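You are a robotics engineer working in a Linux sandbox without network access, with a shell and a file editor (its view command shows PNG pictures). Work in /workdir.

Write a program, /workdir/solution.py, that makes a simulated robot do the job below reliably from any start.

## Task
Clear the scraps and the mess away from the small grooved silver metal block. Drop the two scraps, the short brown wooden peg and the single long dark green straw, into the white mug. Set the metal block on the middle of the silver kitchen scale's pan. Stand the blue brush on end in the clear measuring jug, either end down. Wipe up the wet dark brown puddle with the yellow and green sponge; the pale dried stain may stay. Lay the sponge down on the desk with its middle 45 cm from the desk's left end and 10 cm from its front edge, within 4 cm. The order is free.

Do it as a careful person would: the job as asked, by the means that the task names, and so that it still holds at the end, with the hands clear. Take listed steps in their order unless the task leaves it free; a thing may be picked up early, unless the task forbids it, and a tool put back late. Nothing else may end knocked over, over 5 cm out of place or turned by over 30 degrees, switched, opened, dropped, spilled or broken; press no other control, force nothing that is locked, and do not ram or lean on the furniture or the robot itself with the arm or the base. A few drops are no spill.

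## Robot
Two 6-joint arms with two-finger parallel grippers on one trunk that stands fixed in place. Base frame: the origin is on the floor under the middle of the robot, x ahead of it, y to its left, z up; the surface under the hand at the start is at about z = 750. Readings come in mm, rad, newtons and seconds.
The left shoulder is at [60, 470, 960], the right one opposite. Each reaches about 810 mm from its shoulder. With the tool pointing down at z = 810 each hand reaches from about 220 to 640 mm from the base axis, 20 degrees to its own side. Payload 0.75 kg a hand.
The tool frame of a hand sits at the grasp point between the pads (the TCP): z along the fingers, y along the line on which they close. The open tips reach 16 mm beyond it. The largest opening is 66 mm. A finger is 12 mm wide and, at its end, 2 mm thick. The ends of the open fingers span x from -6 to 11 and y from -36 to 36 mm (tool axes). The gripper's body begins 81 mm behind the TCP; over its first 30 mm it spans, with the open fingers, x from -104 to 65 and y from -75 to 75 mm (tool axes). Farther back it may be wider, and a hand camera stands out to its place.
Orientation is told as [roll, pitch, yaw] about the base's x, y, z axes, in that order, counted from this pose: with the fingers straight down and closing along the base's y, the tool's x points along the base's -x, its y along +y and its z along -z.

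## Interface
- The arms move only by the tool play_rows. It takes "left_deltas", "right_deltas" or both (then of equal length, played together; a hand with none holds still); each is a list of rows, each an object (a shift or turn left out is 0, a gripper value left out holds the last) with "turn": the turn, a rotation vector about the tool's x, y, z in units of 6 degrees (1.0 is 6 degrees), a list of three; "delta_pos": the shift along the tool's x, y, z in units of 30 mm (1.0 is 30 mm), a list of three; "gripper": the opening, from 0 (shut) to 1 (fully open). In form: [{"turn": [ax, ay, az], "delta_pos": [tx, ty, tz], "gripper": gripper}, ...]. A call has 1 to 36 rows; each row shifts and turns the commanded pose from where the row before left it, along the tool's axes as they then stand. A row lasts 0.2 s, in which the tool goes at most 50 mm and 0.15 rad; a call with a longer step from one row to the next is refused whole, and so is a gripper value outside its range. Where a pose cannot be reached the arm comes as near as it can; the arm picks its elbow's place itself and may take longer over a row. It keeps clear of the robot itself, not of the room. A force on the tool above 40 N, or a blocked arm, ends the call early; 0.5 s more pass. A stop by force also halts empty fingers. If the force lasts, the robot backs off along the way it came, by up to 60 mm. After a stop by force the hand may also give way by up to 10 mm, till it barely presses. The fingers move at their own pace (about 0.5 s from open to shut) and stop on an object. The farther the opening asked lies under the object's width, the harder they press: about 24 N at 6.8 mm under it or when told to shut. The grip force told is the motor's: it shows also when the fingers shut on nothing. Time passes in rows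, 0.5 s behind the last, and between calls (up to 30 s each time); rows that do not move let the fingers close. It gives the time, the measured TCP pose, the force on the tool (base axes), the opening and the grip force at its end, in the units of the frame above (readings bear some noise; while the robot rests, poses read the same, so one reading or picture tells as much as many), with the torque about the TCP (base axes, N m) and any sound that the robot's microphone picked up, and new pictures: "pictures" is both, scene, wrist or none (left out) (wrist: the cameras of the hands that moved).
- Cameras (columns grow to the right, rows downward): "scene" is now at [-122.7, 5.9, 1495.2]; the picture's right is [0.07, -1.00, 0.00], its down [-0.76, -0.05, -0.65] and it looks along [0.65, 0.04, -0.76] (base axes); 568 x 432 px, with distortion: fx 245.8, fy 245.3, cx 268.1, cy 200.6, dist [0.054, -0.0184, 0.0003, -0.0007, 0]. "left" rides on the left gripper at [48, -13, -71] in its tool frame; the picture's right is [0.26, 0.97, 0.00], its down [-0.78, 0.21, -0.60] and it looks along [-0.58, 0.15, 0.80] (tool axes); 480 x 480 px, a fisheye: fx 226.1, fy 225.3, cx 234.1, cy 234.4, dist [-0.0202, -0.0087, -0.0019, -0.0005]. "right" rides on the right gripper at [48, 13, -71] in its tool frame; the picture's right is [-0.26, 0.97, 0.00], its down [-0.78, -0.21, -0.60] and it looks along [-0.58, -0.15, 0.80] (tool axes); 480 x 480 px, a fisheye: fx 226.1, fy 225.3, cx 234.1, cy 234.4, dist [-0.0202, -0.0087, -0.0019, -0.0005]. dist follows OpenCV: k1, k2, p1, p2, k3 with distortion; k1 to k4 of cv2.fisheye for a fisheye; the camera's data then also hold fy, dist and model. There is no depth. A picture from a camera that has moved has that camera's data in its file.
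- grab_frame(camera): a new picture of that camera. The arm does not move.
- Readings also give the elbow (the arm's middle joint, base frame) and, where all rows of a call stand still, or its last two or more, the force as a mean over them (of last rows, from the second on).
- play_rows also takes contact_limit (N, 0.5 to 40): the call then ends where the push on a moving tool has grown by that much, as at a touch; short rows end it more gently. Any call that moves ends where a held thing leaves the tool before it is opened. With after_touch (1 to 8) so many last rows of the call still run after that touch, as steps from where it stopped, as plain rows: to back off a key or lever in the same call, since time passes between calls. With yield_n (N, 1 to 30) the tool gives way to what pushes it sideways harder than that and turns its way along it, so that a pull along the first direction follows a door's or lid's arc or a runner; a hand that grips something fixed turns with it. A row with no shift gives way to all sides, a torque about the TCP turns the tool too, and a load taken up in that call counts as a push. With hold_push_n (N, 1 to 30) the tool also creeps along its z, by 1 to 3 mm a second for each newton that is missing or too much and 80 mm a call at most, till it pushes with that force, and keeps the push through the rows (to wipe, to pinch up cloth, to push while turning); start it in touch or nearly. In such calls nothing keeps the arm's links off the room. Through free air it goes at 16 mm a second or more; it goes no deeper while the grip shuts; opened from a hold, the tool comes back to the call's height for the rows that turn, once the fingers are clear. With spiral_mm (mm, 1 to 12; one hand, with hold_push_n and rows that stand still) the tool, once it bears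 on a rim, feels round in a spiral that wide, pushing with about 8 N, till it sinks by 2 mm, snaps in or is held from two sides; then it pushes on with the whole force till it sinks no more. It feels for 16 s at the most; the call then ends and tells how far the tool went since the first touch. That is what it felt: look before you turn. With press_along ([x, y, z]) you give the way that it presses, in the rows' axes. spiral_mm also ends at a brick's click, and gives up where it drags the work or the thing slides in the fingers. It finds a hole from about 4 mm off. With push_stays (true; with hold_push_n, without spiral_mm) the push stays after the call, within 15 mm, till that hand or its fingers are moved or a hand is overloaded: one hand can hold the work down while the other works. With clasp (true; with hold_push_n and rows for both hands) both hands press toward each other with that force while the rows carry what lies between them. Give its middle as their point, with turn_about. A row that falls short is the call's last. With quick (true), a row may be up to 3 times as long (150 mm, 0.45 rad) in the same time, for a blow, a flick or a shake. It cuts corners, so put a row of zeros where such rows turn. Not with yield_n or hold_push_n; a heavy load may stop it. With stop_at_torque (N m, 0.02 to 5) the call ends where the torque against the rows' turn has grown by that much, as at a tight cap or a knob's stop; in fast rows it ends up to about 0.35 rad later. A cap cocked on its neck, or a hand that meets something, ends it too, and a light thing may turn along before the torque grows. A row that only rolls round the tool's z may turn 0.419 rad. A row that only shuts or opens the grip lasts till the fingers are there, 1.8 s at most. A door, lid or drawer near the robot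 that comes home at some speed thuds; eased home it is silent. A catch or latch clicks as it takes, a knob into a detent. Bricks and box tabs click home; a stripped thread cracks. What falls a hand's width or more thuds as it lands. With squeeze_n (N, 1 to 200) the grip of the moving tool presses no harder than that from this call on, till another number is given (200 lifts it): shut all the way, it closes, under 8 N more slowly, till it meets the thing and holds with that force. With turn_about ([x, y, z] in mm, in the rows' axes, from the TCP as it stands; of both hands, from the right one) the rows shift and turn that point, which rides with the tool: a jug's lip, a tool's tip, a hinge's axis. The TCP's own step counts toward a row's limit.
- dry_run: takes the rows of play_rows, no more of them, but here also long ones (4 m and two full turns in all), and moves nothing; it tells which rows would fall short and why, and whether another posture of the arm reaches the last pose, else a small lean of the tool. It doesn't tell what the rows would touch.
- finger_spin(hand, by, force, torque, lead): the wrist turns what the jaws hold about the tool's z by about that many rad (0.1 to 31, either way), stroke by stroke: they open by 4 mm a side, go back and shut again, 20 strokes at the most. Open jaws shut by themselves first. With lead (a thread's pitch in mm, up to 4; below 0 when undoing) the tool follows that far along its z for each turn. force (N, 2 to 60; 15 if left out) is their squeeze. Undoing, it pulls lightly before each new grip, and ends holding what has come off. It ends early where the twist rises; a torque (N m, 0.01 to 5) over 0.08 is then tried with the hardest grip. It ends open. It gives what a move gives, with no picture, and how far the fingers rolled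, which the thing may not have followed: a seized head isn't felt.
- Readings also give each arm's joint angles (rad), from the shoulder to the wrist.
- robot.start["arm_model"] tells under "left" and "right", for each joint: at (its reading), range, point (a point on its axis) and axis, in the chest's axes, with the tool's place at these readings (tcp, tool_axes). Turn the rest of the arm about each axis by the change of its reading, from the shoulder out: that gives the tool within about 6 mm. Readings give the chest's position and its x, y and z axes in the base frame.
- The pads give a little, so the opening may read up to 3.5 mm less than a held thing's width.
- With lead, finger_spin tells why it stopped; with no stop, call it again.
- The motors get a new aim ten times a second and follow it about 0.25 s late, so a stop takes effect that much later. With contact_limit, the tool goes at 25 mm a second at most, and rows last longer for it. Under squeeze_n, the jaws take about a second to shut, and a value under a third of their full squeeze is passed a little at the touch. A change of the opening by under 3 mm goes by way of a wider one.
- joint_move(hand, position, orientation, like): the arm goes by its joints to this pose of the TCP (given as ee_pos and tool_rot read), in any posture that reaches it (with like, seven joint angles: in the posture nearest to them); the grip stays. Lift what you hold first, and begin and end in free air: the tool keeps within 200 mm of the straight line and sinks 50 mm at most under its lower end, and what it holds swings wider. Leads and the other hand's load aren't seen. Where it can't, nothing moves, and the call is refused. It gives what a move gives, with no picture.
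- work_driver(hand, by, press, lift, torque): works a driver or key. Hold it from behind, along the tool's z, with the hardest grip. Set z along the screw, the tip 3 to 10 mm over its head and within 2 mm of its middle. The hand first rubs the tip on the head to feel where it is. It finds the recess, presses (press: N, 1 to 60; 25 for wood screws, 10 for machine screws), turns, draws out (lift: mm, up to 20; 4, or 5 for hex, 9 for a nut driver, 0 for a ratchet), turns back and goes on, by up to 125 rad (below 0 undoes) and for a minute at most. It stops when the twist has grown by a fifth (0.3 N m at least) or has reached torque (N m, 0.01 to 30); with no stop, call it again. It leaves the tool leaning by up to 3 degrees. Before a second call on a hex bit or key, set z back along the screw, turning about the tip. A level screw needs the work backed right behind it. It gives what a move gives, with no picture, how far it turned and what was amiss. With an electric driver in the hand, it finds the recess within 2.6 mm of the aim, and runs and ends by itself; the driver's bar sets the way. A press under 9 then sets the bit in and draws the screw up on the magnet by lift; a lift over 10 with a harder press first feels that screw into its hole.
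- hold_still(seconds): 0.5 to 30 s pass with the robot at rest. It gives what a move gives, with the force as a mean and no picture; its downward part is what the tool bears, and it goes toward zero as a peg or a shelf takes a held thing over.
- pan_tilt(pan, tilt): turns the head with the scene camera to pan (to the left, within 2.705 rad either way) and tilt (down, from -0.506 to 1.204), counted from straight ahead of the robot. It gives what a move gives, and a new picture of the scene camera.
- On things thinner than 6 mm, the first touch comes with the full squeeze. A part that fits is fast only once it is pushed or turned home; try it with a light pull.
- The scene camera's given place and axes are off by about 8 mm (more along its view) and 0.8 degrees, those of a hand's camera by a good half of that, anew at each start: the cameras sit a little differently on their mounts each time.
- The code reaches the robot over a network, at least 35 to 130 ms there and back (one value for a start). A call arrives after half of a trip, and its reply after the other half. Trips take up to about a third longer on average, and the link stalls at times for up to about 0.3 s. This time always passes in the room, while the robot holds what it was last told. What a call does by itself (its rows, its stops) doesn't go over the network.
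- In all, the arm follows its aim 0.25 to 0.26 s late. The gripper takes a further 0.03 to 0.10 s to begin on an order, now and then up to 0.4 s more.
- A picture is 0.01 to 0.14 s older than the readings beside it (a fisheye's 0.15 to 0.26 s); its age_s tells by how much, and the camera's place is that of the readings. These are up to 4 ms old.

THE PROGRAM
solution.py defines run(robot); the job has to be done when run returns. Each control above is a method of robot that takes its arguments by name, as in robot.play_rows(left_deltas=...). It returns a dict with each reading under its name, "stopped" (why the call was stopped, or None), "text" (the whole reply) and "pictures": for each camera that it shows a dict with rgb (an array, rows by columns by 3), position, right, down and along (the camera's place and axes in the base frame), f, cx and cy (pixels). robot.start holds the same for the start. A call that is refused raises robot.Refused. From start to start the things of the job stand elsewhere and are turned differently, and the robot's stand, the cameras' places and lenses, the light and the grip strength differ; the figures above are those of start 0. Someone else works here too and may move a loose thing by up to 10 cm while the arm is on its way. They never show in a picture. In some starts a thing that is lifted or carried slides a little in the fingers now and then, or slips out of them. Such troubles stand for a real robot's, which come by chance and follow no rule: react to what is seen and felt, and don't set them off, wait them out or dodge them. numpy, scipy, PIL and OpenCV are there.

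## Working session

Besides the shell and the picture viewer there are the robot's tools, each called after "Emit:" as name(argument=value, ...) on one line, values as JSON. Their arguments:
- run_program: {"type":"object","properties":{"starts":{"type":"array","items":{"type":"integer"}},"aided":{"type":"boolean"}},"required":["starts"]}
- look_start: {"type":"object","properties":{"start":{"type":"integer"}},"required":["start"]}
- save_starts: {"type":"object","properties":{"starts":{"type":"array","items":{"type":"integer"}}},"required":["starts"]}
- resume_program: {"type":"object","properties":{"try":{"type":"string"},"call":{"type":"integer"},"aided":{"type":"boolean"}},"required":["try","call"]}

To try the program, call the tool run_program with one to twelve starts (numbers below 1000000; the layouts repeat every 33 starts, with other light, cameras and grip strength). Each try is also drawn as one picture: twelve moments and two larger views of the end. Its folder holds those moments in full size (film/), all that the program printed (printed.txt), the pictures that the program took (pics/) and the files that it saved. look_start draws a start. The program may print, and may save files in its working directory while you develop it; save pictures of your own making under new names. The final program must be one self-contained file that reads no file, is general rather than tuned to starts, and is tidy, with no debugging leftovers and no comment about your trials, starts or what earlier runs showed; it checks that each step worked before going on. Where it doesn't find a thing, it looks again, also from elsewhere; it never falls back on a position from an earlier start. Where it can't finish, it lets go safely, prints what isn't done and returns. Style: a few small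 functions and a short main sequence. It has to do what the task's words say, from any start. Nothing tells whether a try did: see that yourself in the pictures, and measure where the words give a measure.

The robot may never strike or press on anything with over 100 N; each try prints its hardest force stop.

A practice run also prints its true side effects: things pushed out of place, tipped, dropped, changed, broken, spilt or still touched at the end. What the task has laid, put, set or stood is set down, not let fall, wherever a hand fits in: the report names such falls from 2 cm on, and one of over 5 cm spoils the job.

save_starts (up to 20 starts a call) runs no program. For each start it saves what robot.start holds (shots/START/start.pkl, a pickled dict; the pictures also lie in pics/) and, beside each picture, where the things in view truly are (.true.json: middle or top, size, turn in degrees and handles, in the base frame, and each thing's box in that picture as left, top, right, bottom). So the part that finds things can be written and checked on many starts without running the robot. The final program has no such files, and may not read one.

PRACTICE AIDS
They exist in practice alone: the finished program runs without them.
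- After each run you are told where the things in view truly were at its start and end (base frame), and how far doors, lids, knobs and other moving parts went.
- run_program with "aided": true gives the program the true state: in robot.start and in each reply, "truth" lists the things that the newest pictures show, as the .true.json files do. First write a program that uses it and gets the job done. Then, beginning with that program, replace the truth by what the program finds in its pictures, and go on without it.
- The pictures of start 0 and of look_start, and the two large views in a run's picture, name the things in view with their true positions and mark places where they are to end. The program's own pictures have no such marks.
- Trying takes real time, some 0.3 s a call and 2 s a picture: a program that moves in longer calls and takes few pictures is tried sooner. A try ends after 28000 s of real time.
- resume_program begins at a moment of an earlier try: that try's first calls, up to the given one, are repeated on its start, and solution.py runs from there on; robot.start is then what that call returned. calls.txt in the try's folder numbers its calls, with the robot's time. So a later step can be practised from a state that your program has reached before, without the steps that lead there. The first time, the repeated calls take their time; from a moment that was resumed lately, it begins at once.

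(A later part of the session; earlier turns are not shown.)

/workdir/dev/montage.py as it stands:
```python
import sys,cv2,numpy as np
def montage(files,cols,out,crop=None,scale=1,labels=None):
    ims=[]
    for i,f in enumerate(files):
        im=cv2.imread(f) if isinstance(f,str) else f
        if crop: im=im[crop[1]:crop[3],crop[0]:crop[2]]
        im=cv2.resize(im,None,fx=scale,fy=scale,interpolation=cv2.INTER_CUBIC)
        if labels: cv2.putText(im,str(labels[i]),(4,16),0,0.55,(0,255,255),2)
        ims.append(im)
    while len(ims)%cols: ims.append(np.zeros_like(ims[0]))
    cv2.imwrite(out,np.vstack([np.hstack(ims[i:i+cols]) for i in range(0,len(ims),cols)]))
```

View /workdir/view/t0.png

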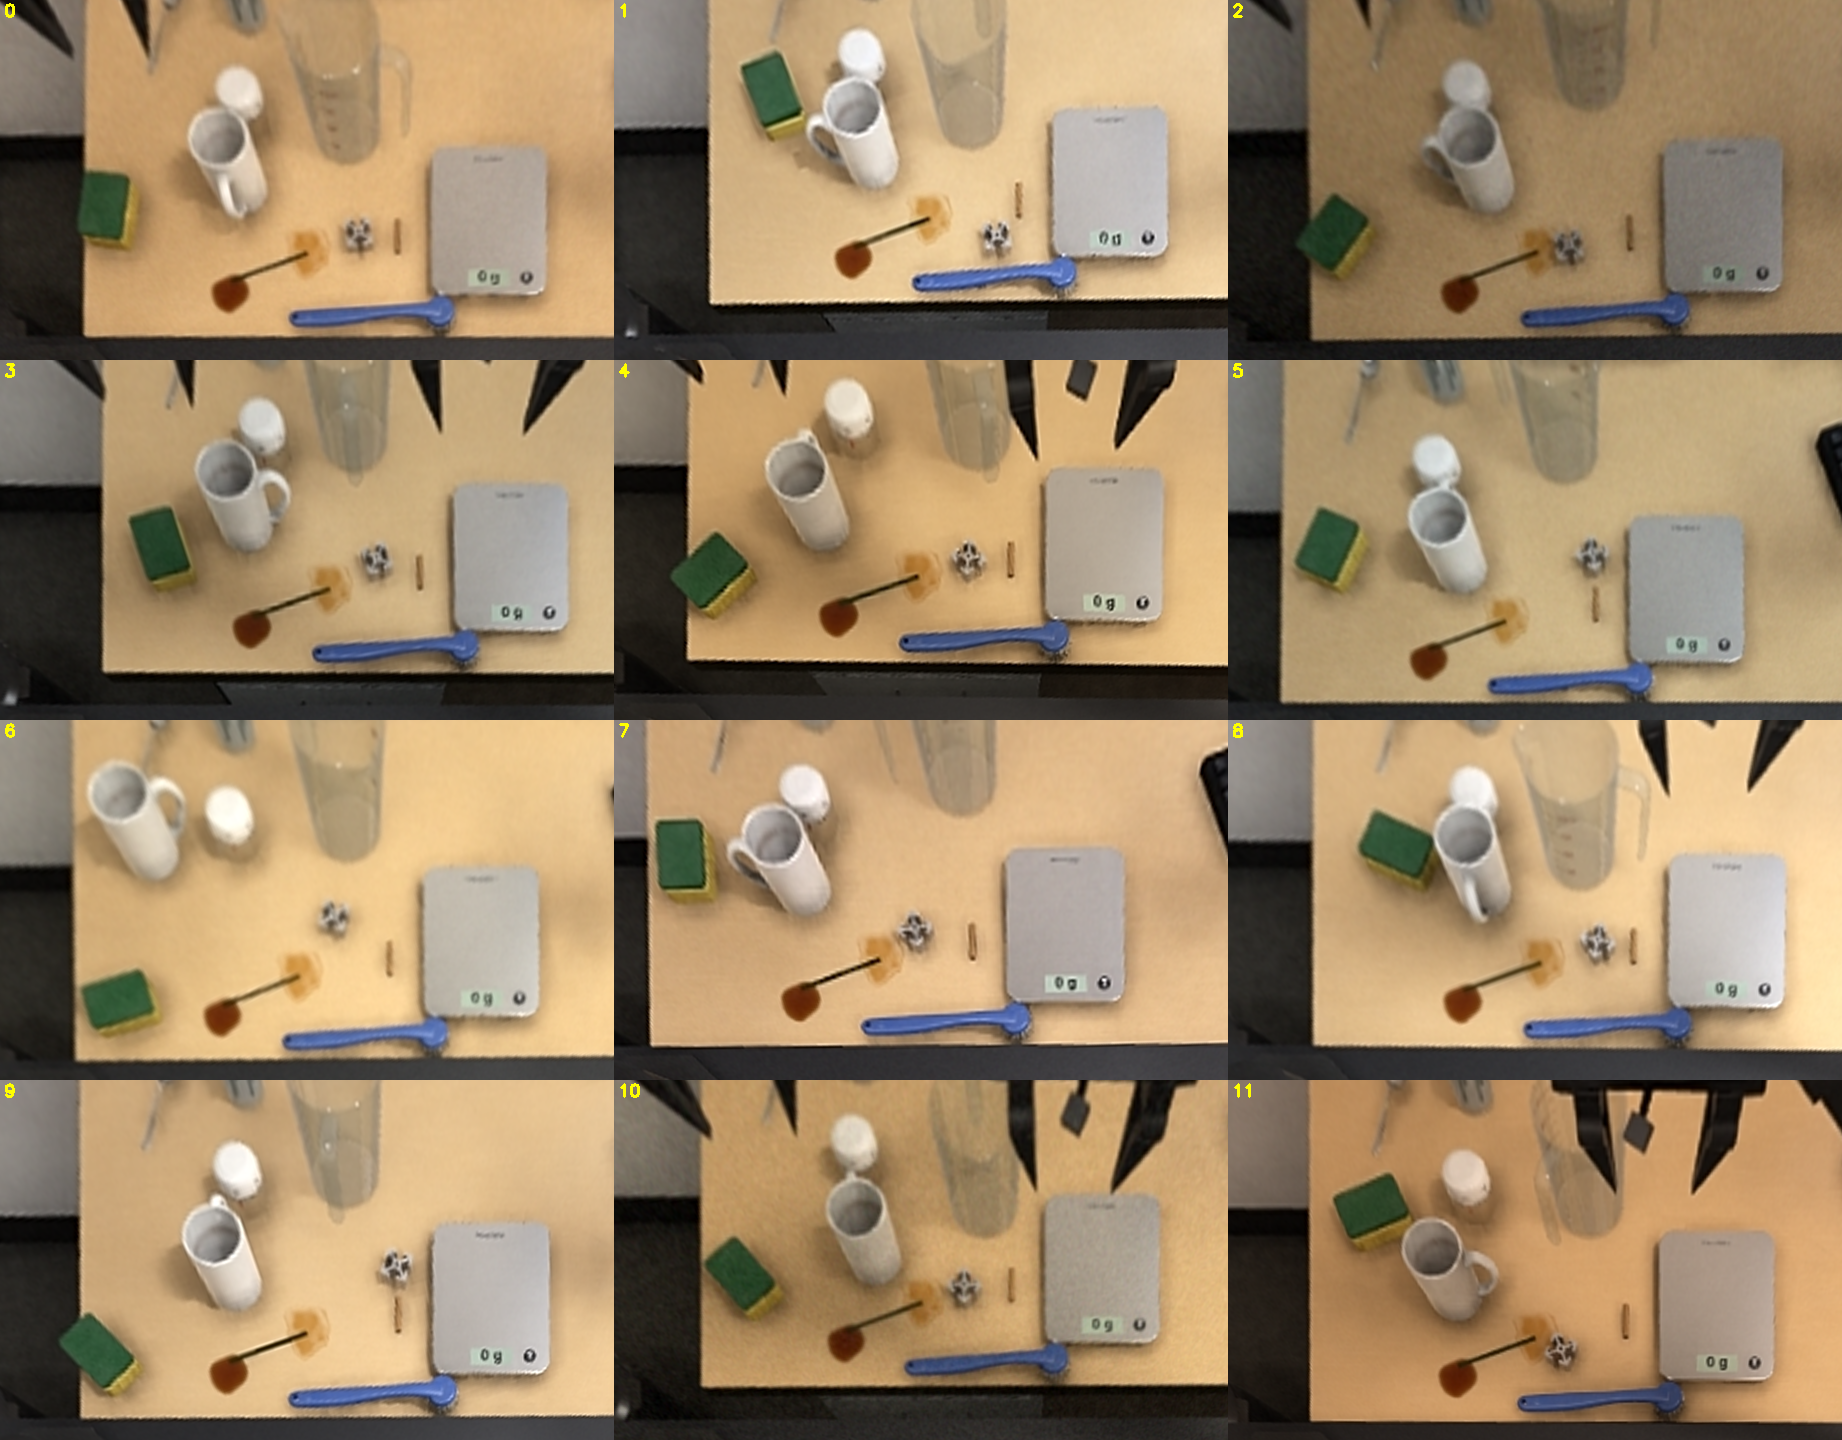

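View /workdir/view/t1.png

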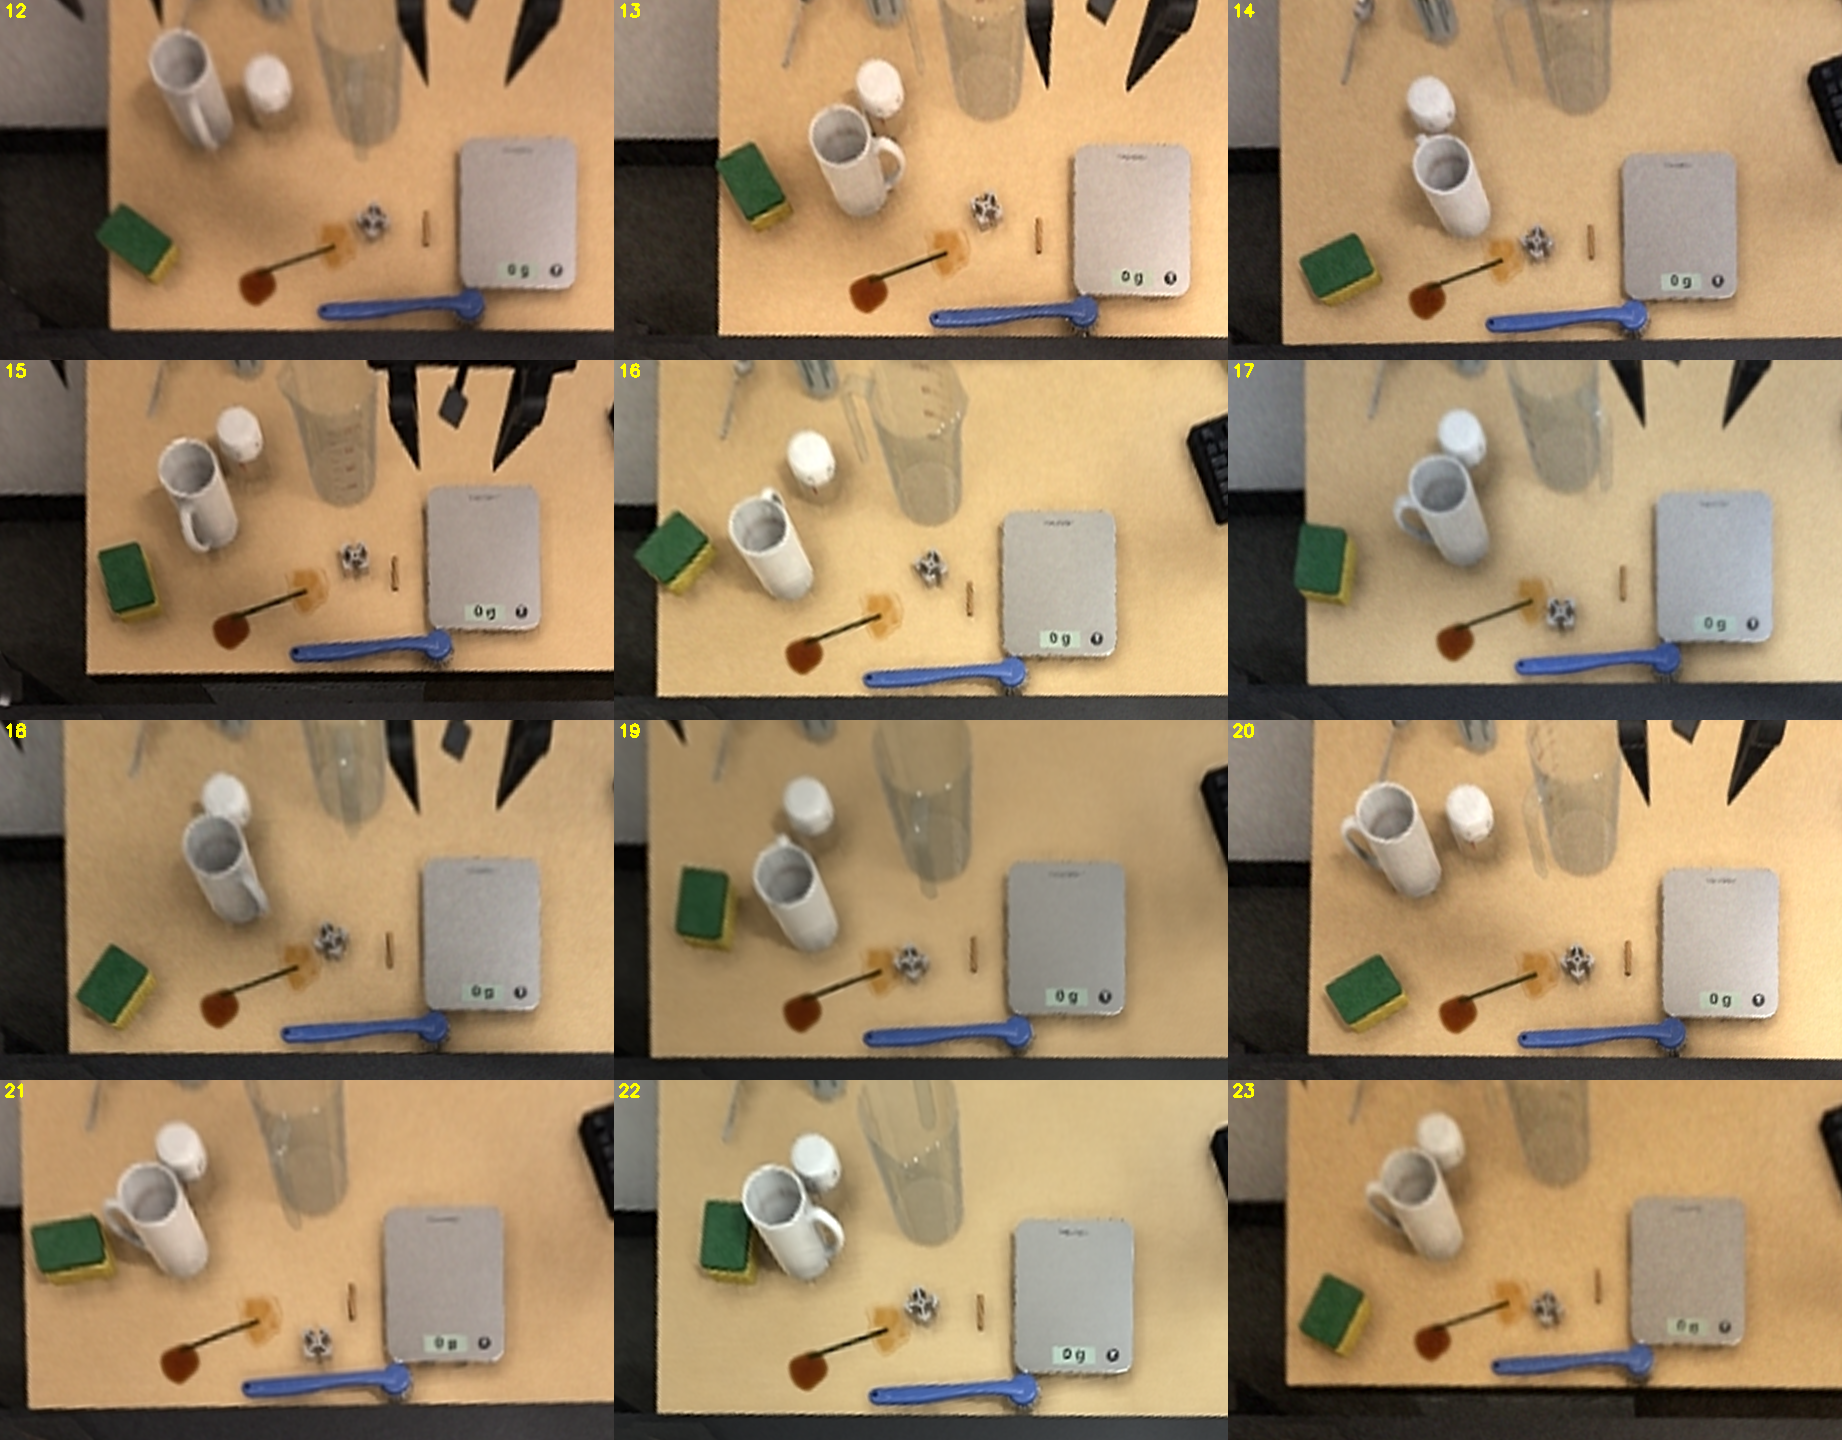

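View /workdir/view/t2.png

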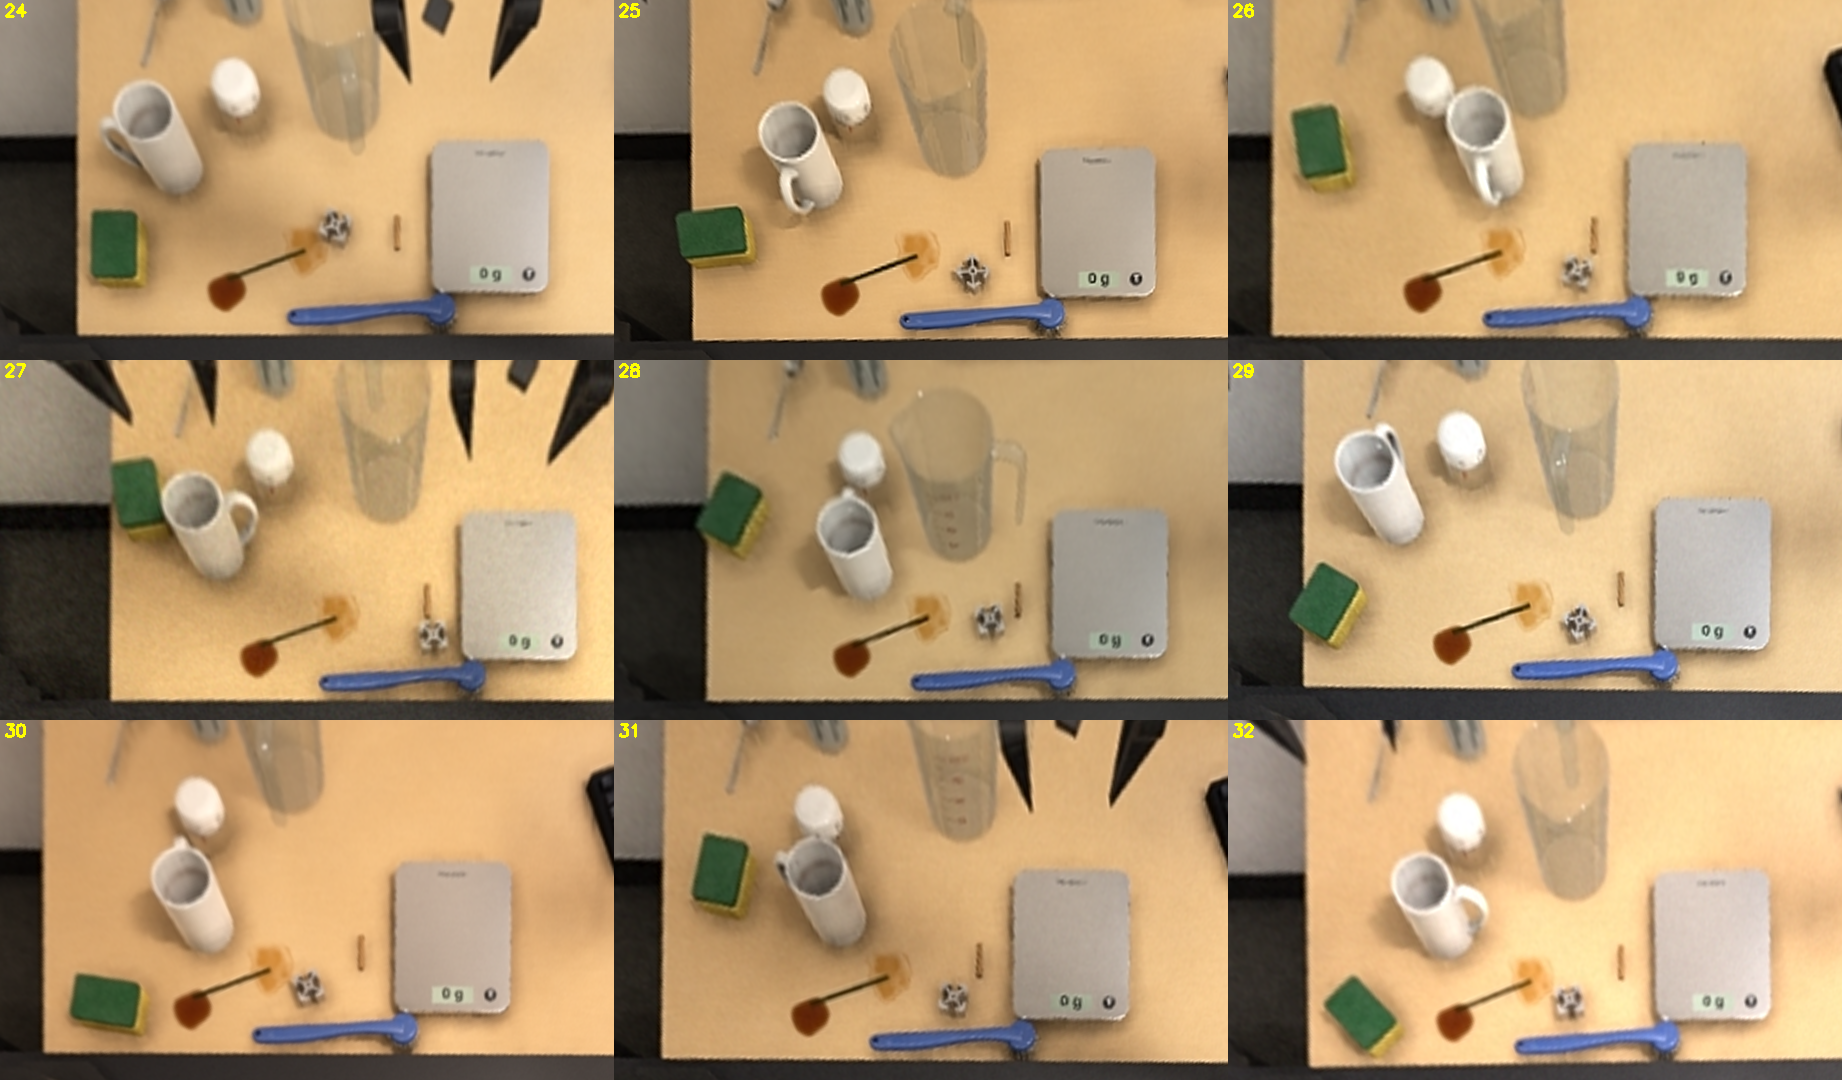

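```bash
cd /workdir && cat > dev/base.py <<'E'
import numpy as np, cv2, pickle, time
from scipy.spatial.transform import Rotation as Rot
R0=np.diag([-1.,1,-1])
def rot_of(rpy): return Rot.from_euler('xyz',rpy).as_matrix()@R0
def pose(r,h): return np.array(r[h+'_ee_pos'],float),rot_of(r[h+'_tool_rot'])
def down(yaw=0,lean=0):
    return Rot.from_euler('z',yaw,degrees=True).as_matrix()@Rot.from_euler('y',-lean,degrees=True).as_matrix()@R0
def rows_between(p0,Ra,p1,Rb,step=30,astep=0.12):
    rv=Rot.from_matrix(Ra.T@Rb).as_rotvec()
    n=int(max(1,np.ceil(np.linalg.norm(p1-p0)/step),np.ceil(np.linalg.norm(rv)/astep)))
    rows=[];R=Ra
    for i in range(n):
        rows.append({'turn':list(np.degrees(rv/n)/6),'delta_pos':list(R.T@(p1-p0)/n/30)})
        R=R@Rot.from_rotvec(rv/n).as_matrix()
    return rows
LOG=[]
def log(tag,r):
    LOG.append((tag,r)); return r
def save(): pickle.dump(LOG,open('log.pkl','wb'))
np.set_printoptions(precision=1,suppress=True,linewidth=200)
E
cat > dev/exp1.py <<'E'
def run(robot):
    r=log('start',robot.start)
    print(r['truth'] if 'truth' in r else None)
    h='left'
    p,R=pose(r,h)
    def go(p1,R1,pic='wrist',**k):
        nonlocal r
        p,R=pose(r,h)
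        rows=rows_between(p,R,np.array(p1,float),R1)
        r=robot.play_rows(left_deltas=rows,pictures=pic,**k); log('go',r)
        q,Q=pose(r,h)
        print(r['t'],'want',np.array(p1),'err',q-p1,np.degrees(Rot.from_matrix(Q@R1.T).as_rotvec()),r['stopped'],r[h+'_wrist_force'],r[h+'_joint angles'])
    go([330,200,950],down(0)); print(r['text'])
    for i in range(3):
        r=robot.play_rows(left_deltas=[{}],pictures='none'); print('still',r['t'],r[h+'_ee_pos'],r[h+'_tool_rot'],r[h+'_wrist_force'])
    for d in (1,1,2,2,5,5,-5,-5,-2,-2):
        r=robot.play_rows(left_deltas=[{'delta_pos':[d/30,0,0]}],pictures='none'); print('dx',d,r['t'],r[h+'_ee_pos'],r[h+'_tool_rot'],r[h+'_wrist_force'])
    for d in (1,1,2,2,5,5,-5,-5,-2,-2):
        r=robot.play_rows(left_deltas=[{'delta_pos':[0,d/30,0]}],pictures='none'); print('dy',d,r['t'],r[h+'_ee_pos'],r[h+'_tool_rot'],r[h+'_wrist_force'])
    for d in (1,1,2,2,5,5,-5,-5,-2,-2):
        r=robot.play_rows(left_deltas=[{'delta_pos':[0,0,d/30]}],pictures='none'); print('dz',d,r['t'],r[h+'_ee_pos'],r[h+'_tool_rot'],r[h+'_wrist_force'])
    go([330,100,900],down(0),'both')
    go([364,25,870],down(0),'both')
    go([364,25,820],down(0),'both')
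    go([364,25,880],down(-60),'wrist')
    go([319,218,900],down(-70),'wrist')
    go([300,200,830],down(-70),'both')
    go([319,218,920],down(-70),'wrist')
    go([436,260,930],down(-30),'both')
    go([525,102,980],down(-40),'both')
    go([395,453,930],down(0),'wrist')
    go([395,453,850],down(0),'both')
    go([300,550,1000],down(0),'none')
    r=log('pt',robot.pan_tilt(pan=0.3,tilt=0.95)); print(r['text'])
    save()
E
cat dev/base.py dev/exp1.py > solution.py
```

```text
(no output)
```

Emit:
run_program(starts=[0], aided=true)

```text
start 0: the program ran to its end; ended at 51 s after 47 calls; force stops 0; side effects: sponge was laid on the spill, not wiped over it; picture: runs/003_start0/film.png
truly, at the start (base frame, mm): dowel middle [364.0, 25.0, 754.0], turned -90.0 degrees; mug middle [418.0, 259.0, 797.0], turned -177.0 degrees; long drinking straw middle [319.0, 218.0, 753.0], turned 20.0 degrees; aluminium offcut middle [362.0, 82.0, 760.0], turned 8.0 degrees; kitchen scale pan top [398.0, -110.0, 768.0], turned -90.0 degrees; dish brush middle [240.0, 60.0, 770.0], turned -90.0 degrees; measuring jug middle [521.0, 88.0, 822.0], turned -107.0 degrees; sponge middle [395.0, 453.0, 766.0]; desk front strip top [340.0, -450.0, 750.0], turned -90.0 degrees; dial middle [540.0, 250.0, 798.0], turned to 0.0 degrees (shut 0.0, open 355.0); kitchen timer middle [540.0, 250.0, 767.0], turned -90.0 degrees; function key middle [514.0, -392.0, 770.0], slid to -0.0 (shut 0.0, open 3.0); alt key middle [522.0, -415.0, 770.0], slid to -0.0 (shut 0.0, open 3.0)
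truly, at the end (base frame, mm): dowel middle [364.0, 25.0, 754.0], turned -90.0 degrees; mug middle [418.0, 259.0, 797.0], turned -177.0 degrees; long drinking straw middle [319.0, 218.0, 753.0], turned 20.0 degrees; aluminium offcut middle [362.0, 82.0, 760.0], turned 8.0 degrees; kitchen scale pan top [398.0, -110.0, 768.0], turned -90.0 degrees; dish brush middle [240.0, 60.0, 770.0], turned -90.0 degrees; measuring jug middle [521.0, 88.0, 822.0], turned -107.0 degrees; sponge middle [395.0, 453.0, 766.0]; desk front strip top [340.0, -450.0, 750.0], turned -90.0 degrees; dial middle [540.0, 250.0, 798.0], turned to 0.0 degrees (shut 0.0, open 355.0); kitchen timer middle [540.0, 250.0, 767.0], turned -90.0 degrees; function key middle [514.0, -392.0, 770.0], slid to -0.0 (shut 0.0, open 3.0)
truly, parts that move: dial turns from 0 (shut) to 355 (open) degrees: 0 at the start, 0 to 0 on the way, 0 at the end; function key slides from 0 (shut) to 3 (open) mm: -0 at the start, -0 to -0 on the way, -0 at the end; alt key slides from 0 (shut) to 3 (open) mm: -0 at the start, -0 to -0 on the way, -0 at the end; kitchen scale tare button slides from 0 (shut) to 2 (open) mm: -0 at the start, -0 to -0 on the way, -0 at the end
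.001] [-6.3, 6.2, -6.2]
dz -2 27.6 [327.1, 203.2, 942.2] [0.004, 0.007, 0.002] [-6.3, 6.0, -6.1]
dz -2 28.5 [326.9, 203.5, 943.3] [0.007, 0.009, 0.001] [-3.8, 6.1, -6.9]
29.9 want [330 100 900] err [2.  1.1 7.5] [-0.3 -0.5 -0.2] None [-9.7, 14.5, -2.6] [0.937, 0.414, 0.0, 1.51, -0.003, 1.21, 0.935]
31.3 want [364  25 870] err [ 1.2  0.2 -0.9] [ 0.1 -0.1 -0.1] None [-12.8, 19.4, -2.1] [0.97, 0.749, 0.0, 1.061, -0.002, 1.333, 0.967]
32.4 want [364  25 820] err [ 2.  -4.7  4.4] [-0.4 -0.4  0.4] None [4.1, -4.5, 5.1] [0.974, 0.813, 0.0, 1.093, -0.002, 1.227, 0.979]
34.8 want [364  25 880] err [ -4.    5.  -25.1] [2.3 1.6 0.4] None [-0.9, 3.8, -6.6] [0.972, 0.778, 0.0, 1.054, 0.0, 1.36, -0.068]
36.8 want [319 218 900] err [ 2.5 -4.2  6.1] [-1.3 -0.5 -0.5] None [11.2, -10.8, -0.6] [0.77, 0.131, 0.0, 1.939, 0.012, 1.049, -0.468]
38.0 want [300 200 830] err [ 2.9 -0.3 12.6] [-1.5 -1.   0.2] None [2.6, -1.6, 5.6] [0.836, 0.239, 0.0, 2.039, 0.005, 0.831, -0.386]
39.2 want [319 218 920] err [ -5.2   1.5 -16.9] [ 1.7  1.3 -0.5] None [-1.4, 0.3, -8.7] [0.782, 0.141, 0.0, 1.936, -0.005, 1.1, -0.447]
41.1 want [436 260 930] err [-0.1 -0.4 11.8] [-1.3 -0.8 -0.2] None [-14.2, 8.2, -3.8] [0.504, 0.279, 0.0, 1.597, 0.012, 1.241, -0.028]
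43.0 want [525 102 980] err [-10.5  28.9  -3.9] [-0.4 -0.3  2.3] None [-10.8, 9.0, -2.0] [0.641, 0.97, 0.0, 0.276, 0.002, 1.887, -0.019]
46.2 want [395 453 930] err [ 0.8 -1.6 -6.7] [-0.1  1.2 -0.5] None [15.5, -2.2, 0.0] [0.054, 0.042, 0.0, 1.991, 0.002, 1.127, 0.044]
47.4 want [395 453 850] err [ 1.9  0.4 11.3] [-0.2 -1.5  0.1] None [2.8, -0.5, 5.4] [0.049, 0.133, 0.0, 2.117, 0.002, 0.866, 0.047]
49.4 want [ 300  550 1000] err [ -2.8  -3.1 -11.8] [-0.5  1.3  0. ] None [0.4, -0.2, -8.1] [-0.314, -0.314, 0.0, 2.14, 0.0, 1.34, -0.314]
t: 50.7
left_ee_pos: [297.1, 548.0, 989.3]
left_tool_rot: [-0.009, 0.023, 0.002]
left_wrist_force: [2.0, -1.2, -8.5]
left_moment: [0.22, -0.31, 0.05]
left_grip_width: 65.9
left_grip_force: 0.0
left_joint angles: [-0.318, -0.314, 0.0, 2.138, 0.002, 1.342, -0.316]
left_elbow: [26.2, 458.9, 1264.0]
right_ee_pos: [300.0, -470.4, 1158.0]
right_tool_rot: [0.0, 0.011, 0.002]
right_wrist_force: [-0.2, -0.4, 0.2]
right_moment: [-0.01, -0.04, -0.02]
right_grip_width: 65.9
right_grip_force: 0.1
right_joint angles: [-0.002, -0.335, 0.0, 1.585, 0.0, 1.902, -0.003]
right_elbow: [17.9, -470.0, 1262.8]
chest position: [0.1, -0.0, 959.9]
chest axes: [[1.0, 0.0, 0.0], [0.0, 1.0, 0.0], [0.0, 0.0, 1.0]]
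head pan, tilt: [0.3, 0.949]
```

```bash
cd /workdir && ls runs/003_start0 runs/003_start0/pics | head -70 && cut -c1-260 runs/003_start0/printed.txt | sed -n 2,62p; head -5 runs/003_start0/calls.txt
```

```text
runs/003_start0:
calls.txt
film
film.png
log.pkl
pics
printed.txt
solution.py

runs/003_start0/pics:
000_left.json
000_left.png
000_right.json
000_right.png
000_scene.json
000_scene.png
001_left.json
001_left.png
040_left.json
040_left.png
040_scene.json
040_scene.png
041_left.json
041_left.png
041_scene.json
041_scene.png
042_left.json
042_left.png
042_scene.json
042_scene.png
043_left.json
043_left.png
044_left.json
044_left.png
045_left.json
045_left.png
045_scene.json
045_scene.png
046_left.json
046_left.png
047_left.json
047_left.png
047_scene.json
047_scene.png
048_left.json
048_left.png
048_scene.json
048_scene.png
049_left.json
049_left.png
050_left.json
050_left.png
050_scene.json
050_scene.png
052_scene.json
052_scene.png
1.6 want [330 200 950] err [1.  0.9 6.7] [-0.6 -0.4  0.1] None [2.4, -1.5, 6.7] [0.78, 0.12, 0.0, 1.77, 0.003, 1.241, 0.78]
t: 1.6
left_ee_pos: [331.0, 200.9, 956.7]
left_tool_rot: [-0.01, -0.007, 0.002]
left_wrist_force: [2.4, -1.5, 6.7]
left_moment: [0.17, 0.28, -0.03]
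left_grip_width: 65.9
left_grip_force: 0.1
left_joint angles: [0.78, 0.12, 0.0, 1.77, 0.003, 1.241, 0.78]
left_elbow: [128.1, 402.9, 1250.9]
right_ee_pos: [300.3, -470.3, 1158.0]
right_tool_rot: [0.0, 0.007, 0.002]
right_wrist_force: [-0.3, 0.0, -2.1]
right_moment: [-0.07, -0.24, 0.0]
right_grip_width: 65.9
right_grip_force: 0.1
right_joint angles: [-0.002, -0.335, 0.0, 1.585, 0.0, 1.901, -0.003]
right_elbow: [17.1, -470.0, 1263.0]
left joints allow a turn about the tool's z of: [3.84, -2.269]
chest position: [0.1, -0.0, 959.9]
chest axes: [[1.0, 0.0, 0.0], [0.0, 1.0, 0.0], [0.0, 0.0, 1.0]]
head pan, tilt: [0.07, 0.86]
still 2.4 [331.0, 200.8, 955.7] [-0.009, -0.005, 0.002] [0.8, 0.5, 4.9]
still 3.2 [330.9, 200.8, 955.5] [-0.009, -0.005, 0.002] [0.1, 0.5, 4.5]
still 4.0 [330.8, 200.9, 955.3] [-0.009, -0.005, 0.002] [0.6, 0.9, 4.5]
dx 1 4.8 [330.3, 200.4, 954.7] [-0.007, -0.003, 0.002] [0.1, 2.3, 3.8]
dx 1 5.8 [329.5, 200.1, 954.2] [-0.007, -0.003, 0.002] [3.6, -2.9, 6.1]
dx 2 6.5 [327.7, 200.4, 952.2] [-0.005, -0.002, 0.004] [5.1, -4.1, 5.3]
dx 2 7.4 [326.0, 200.0, 950.8] [-0.002, 0.002, 0.003] [6.1, -5.4, 4.3]
dx 5 8.2 [320.3, 200.0, 946.8] [0.007, 0.01, 0.001] [9.7, -8.7, 2.3]
dx 5 9.0 [314.8, 199.9, 944.3] [0.012, 0.014, 0.002] [11.9, -11.0, 0.8]
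dx -5 9.8 [315.6, 200.5, 944.5] [0.012, 0.014, 0.002] [-2.9, 2.2, -5.4]
dx -5 10.6 [321.2, 200.2, 948.2] [0.002, 0.003, 0.004] [-7.6, 6.9, -5.1]
dx -2 11.5 [323.4, 200.7, 949.4] [-0.002, 0.001, 0.004] [-9.5, 7.8, -4.8]
dx -2 12.3 [325.6, 200.5, 950.9] [-0.005, -0.002, 0.003] [-10.1, 10.0, -4.0]
dy 1 13.1 [326.5, 200.5, 951.4] [-0.005, -0.002, 0.003] [-7.6, 5.7, -2.1]
dy 1 13.9 [327.3, 201.5, 951.1] [-0.005, -0.002, 0.003] [-4.4, 4.0, -1.5]
dy 2 14.7 [328.0, 202.3, 951.3] [-0.005, -0.002, 0.002] [2.1, -3.5, 1.4]
dy 2 15.5 [328.7, 203.3, 951.2] [-0.004, -0.002, 0.002] [5.5, -5.9, 3.8]
dy 5 16.3 [328.5, 209.2, 946.9] [0.005, 0.009, 0.002] [7.9, -10.1, 3.5]
dy 5 17.1 [328.4, 214.5, 943.9] [0.012, 0.014, 0.004] [10.2, -11.9, 2.2]
dy -5 17.9 [327.5, 213.8, 944.4] [0.01, 0.014, 0.004] [-1.8, 1.3, -5.3]
dy -5 18.8 [327.6, 208.7, 947.5] [0.003, 0.005, 0.002] [-7.2, 7.9, -4.0]
dy -2 19.6 [327.6, 207.0, 949.0] [0.0, 0.002, 0.002] [-8.2, 9.4, -4.4]
dy -2 20.4 [328.2, 204.1, 950.9] [-0.005, -0.002, 0.002] [-9.8, 10.6, -4.4]
dz 1 21.2 [328.1, 203.7, 951.0] [-0.005, -0.002, 0.002] [-5.9, 6.0, -0.1]
dz 1 22.0 [327.9, 203.2, 950.9] [-0.005, -0.002, 0.002] [-4.2, 5.8, 1.0]
dz 2 22.8 [328.0, 202.7, 950.2] [-0.005, -0.003, 0.002] [-1.5, 2.9, 3.0]
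dz 2 23.6 [328.8, 201.6, 949.2] [-0.009, -0.007, 0.002] [0.6, 0.1, 6.1]
dz 5 24.4 [329.6, 201.0, 944.4] [-0.009, -0.007, 0.002] [1.8, -1.3, 6.7]
dz 5 25.2 [329.4, 201.1, 940.3] [-0.01, -0.009, 0.002] [2.7, -1.8, 7.0]
dz -5 26.0 [328.5, 201.7, 940.0] [-0.007, -0.004, 0.002] [-1.8, 2.4, -1.7]
dz -5 26.8 [326.7, 203.4, 940.9] [0.004, 0.005, 0.001] [-6.3, 6.2, -6.2]
dz -2 27.6 [327.1, 203.2, 942.2] [0.004, 0.007, 0.002] [-6.3, 6.0, -6.1]
dz -2 28.5 [326.9, 203.5, 943.3] [0.007, 0.009, 0.001] [-3.8, 6.1, -6.9]
29.9 want [330 100 900] err [2.  1.1 7.5] [-0.3 -0.5 -0.2] None [-9.7, 14.5, -2.6] [0.937, 0.414, 0.0, 1.51, -0.003, 1.21, 0.935]
31.3 want [364  25 870] err [ 1.2  0.2 -0.9] [ 0.1 -0.1 -0.1] None [-12.8, 19.4, -2.1] [0.97, 0.749, 0.0, 1.061, -0.002, 1.333, 0.967]
32.4 want [364  25 820] err [ 2.  -4.7  4.4] [-0.4 -0.4  0.4] None [4.1, -4.5, 5.1] [0.974, 0.813, 0.0, 1.093, -0.002, 1.227, 0.979]
34.8 want [364  25 880] err [ -4.    5.  -25.1] [2.3 1.6 0.4] None [-0.9, 3.8, -6.6] [0.972, 0.778, 0.0, 1.054, 0.0, 1.36, -0.068]
36.8 want [319 218 900] err [ 2.5 -4.2  6.1] [-1.3 -0.5 -0.5] None [11.2, -10.8, -0.6] [0.77, 0.131, 0.0, 1.939, 0.012, 1.049, -0.468]
38.0 want [300 200 830] err [ 2.9 -0.3 12.6] [-1.5 -1.   0.2] None [2.6, -1.6, 5.6] [0.836, 0.239, 0.0, 2.039, 0.005, 0.831, -0.386]
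1 1.6 s play_rows
2 2.4 s play_rows
3 3.2 s play_rows
4 4.0 s play_rows
5 4.8 s play_rows
```

View /workdir/runs/003_start0/film.png

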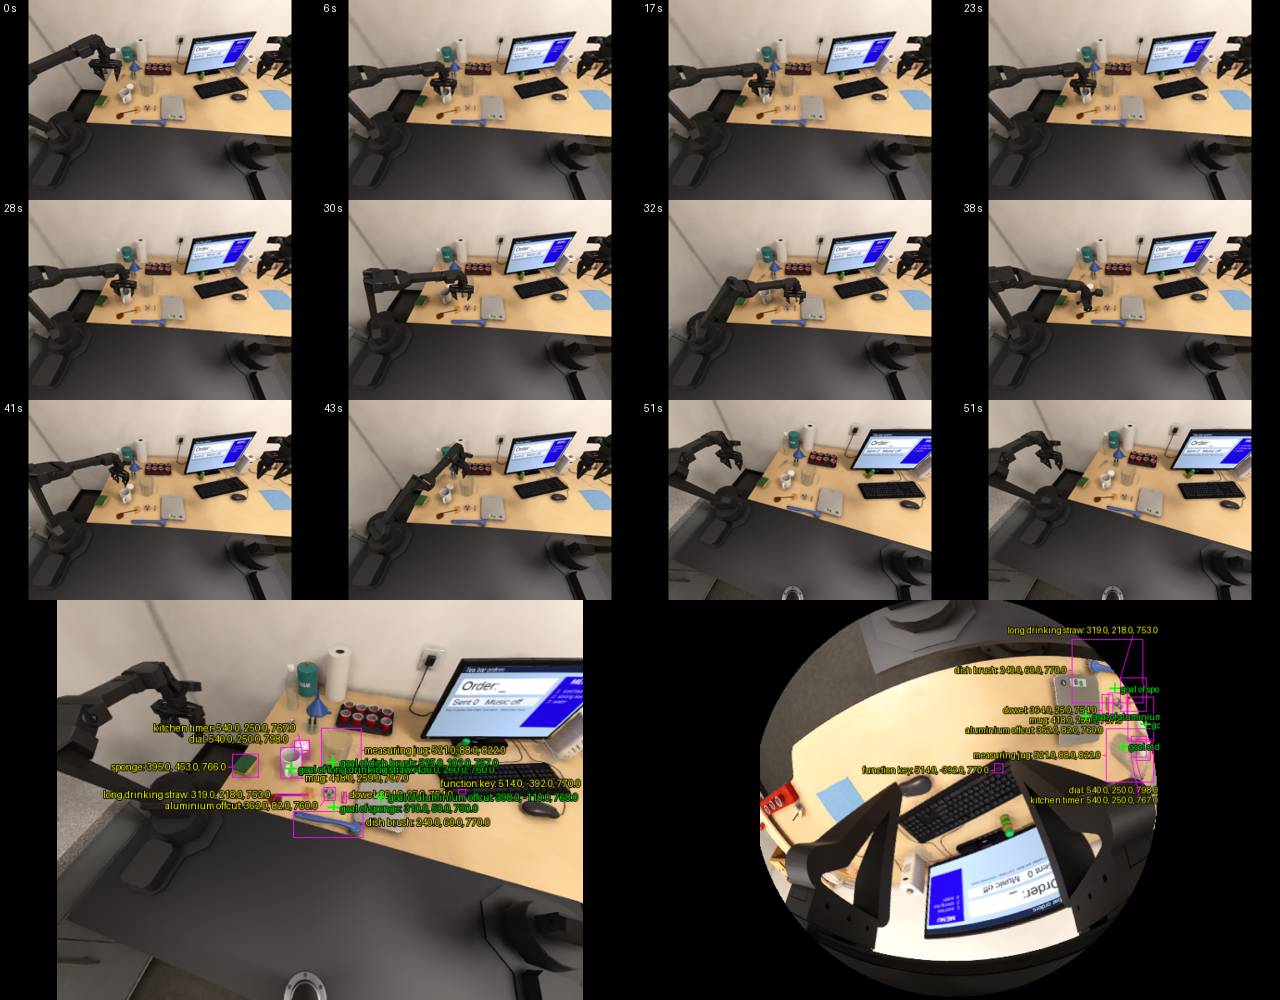

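```bash
cd /workdir && python3 -c "
import sys; sys.path.insert(0,'dev')
from montage import *
ids=[1,40,41,42,43,44,45,46,47,48,49,50]
montage([f'runs/003_start0/pics/{i:03d}_left.png' for i in ids],4,'view/a.png',labels=ids)
montage([f'runs/003_start0/pics/{i:03d}_scene.png' for i in (40,42,45,47,48,50)],3,'view/b.png',crop=(60,60,360,300),scale=2)
"
```

```text
(no output)
```

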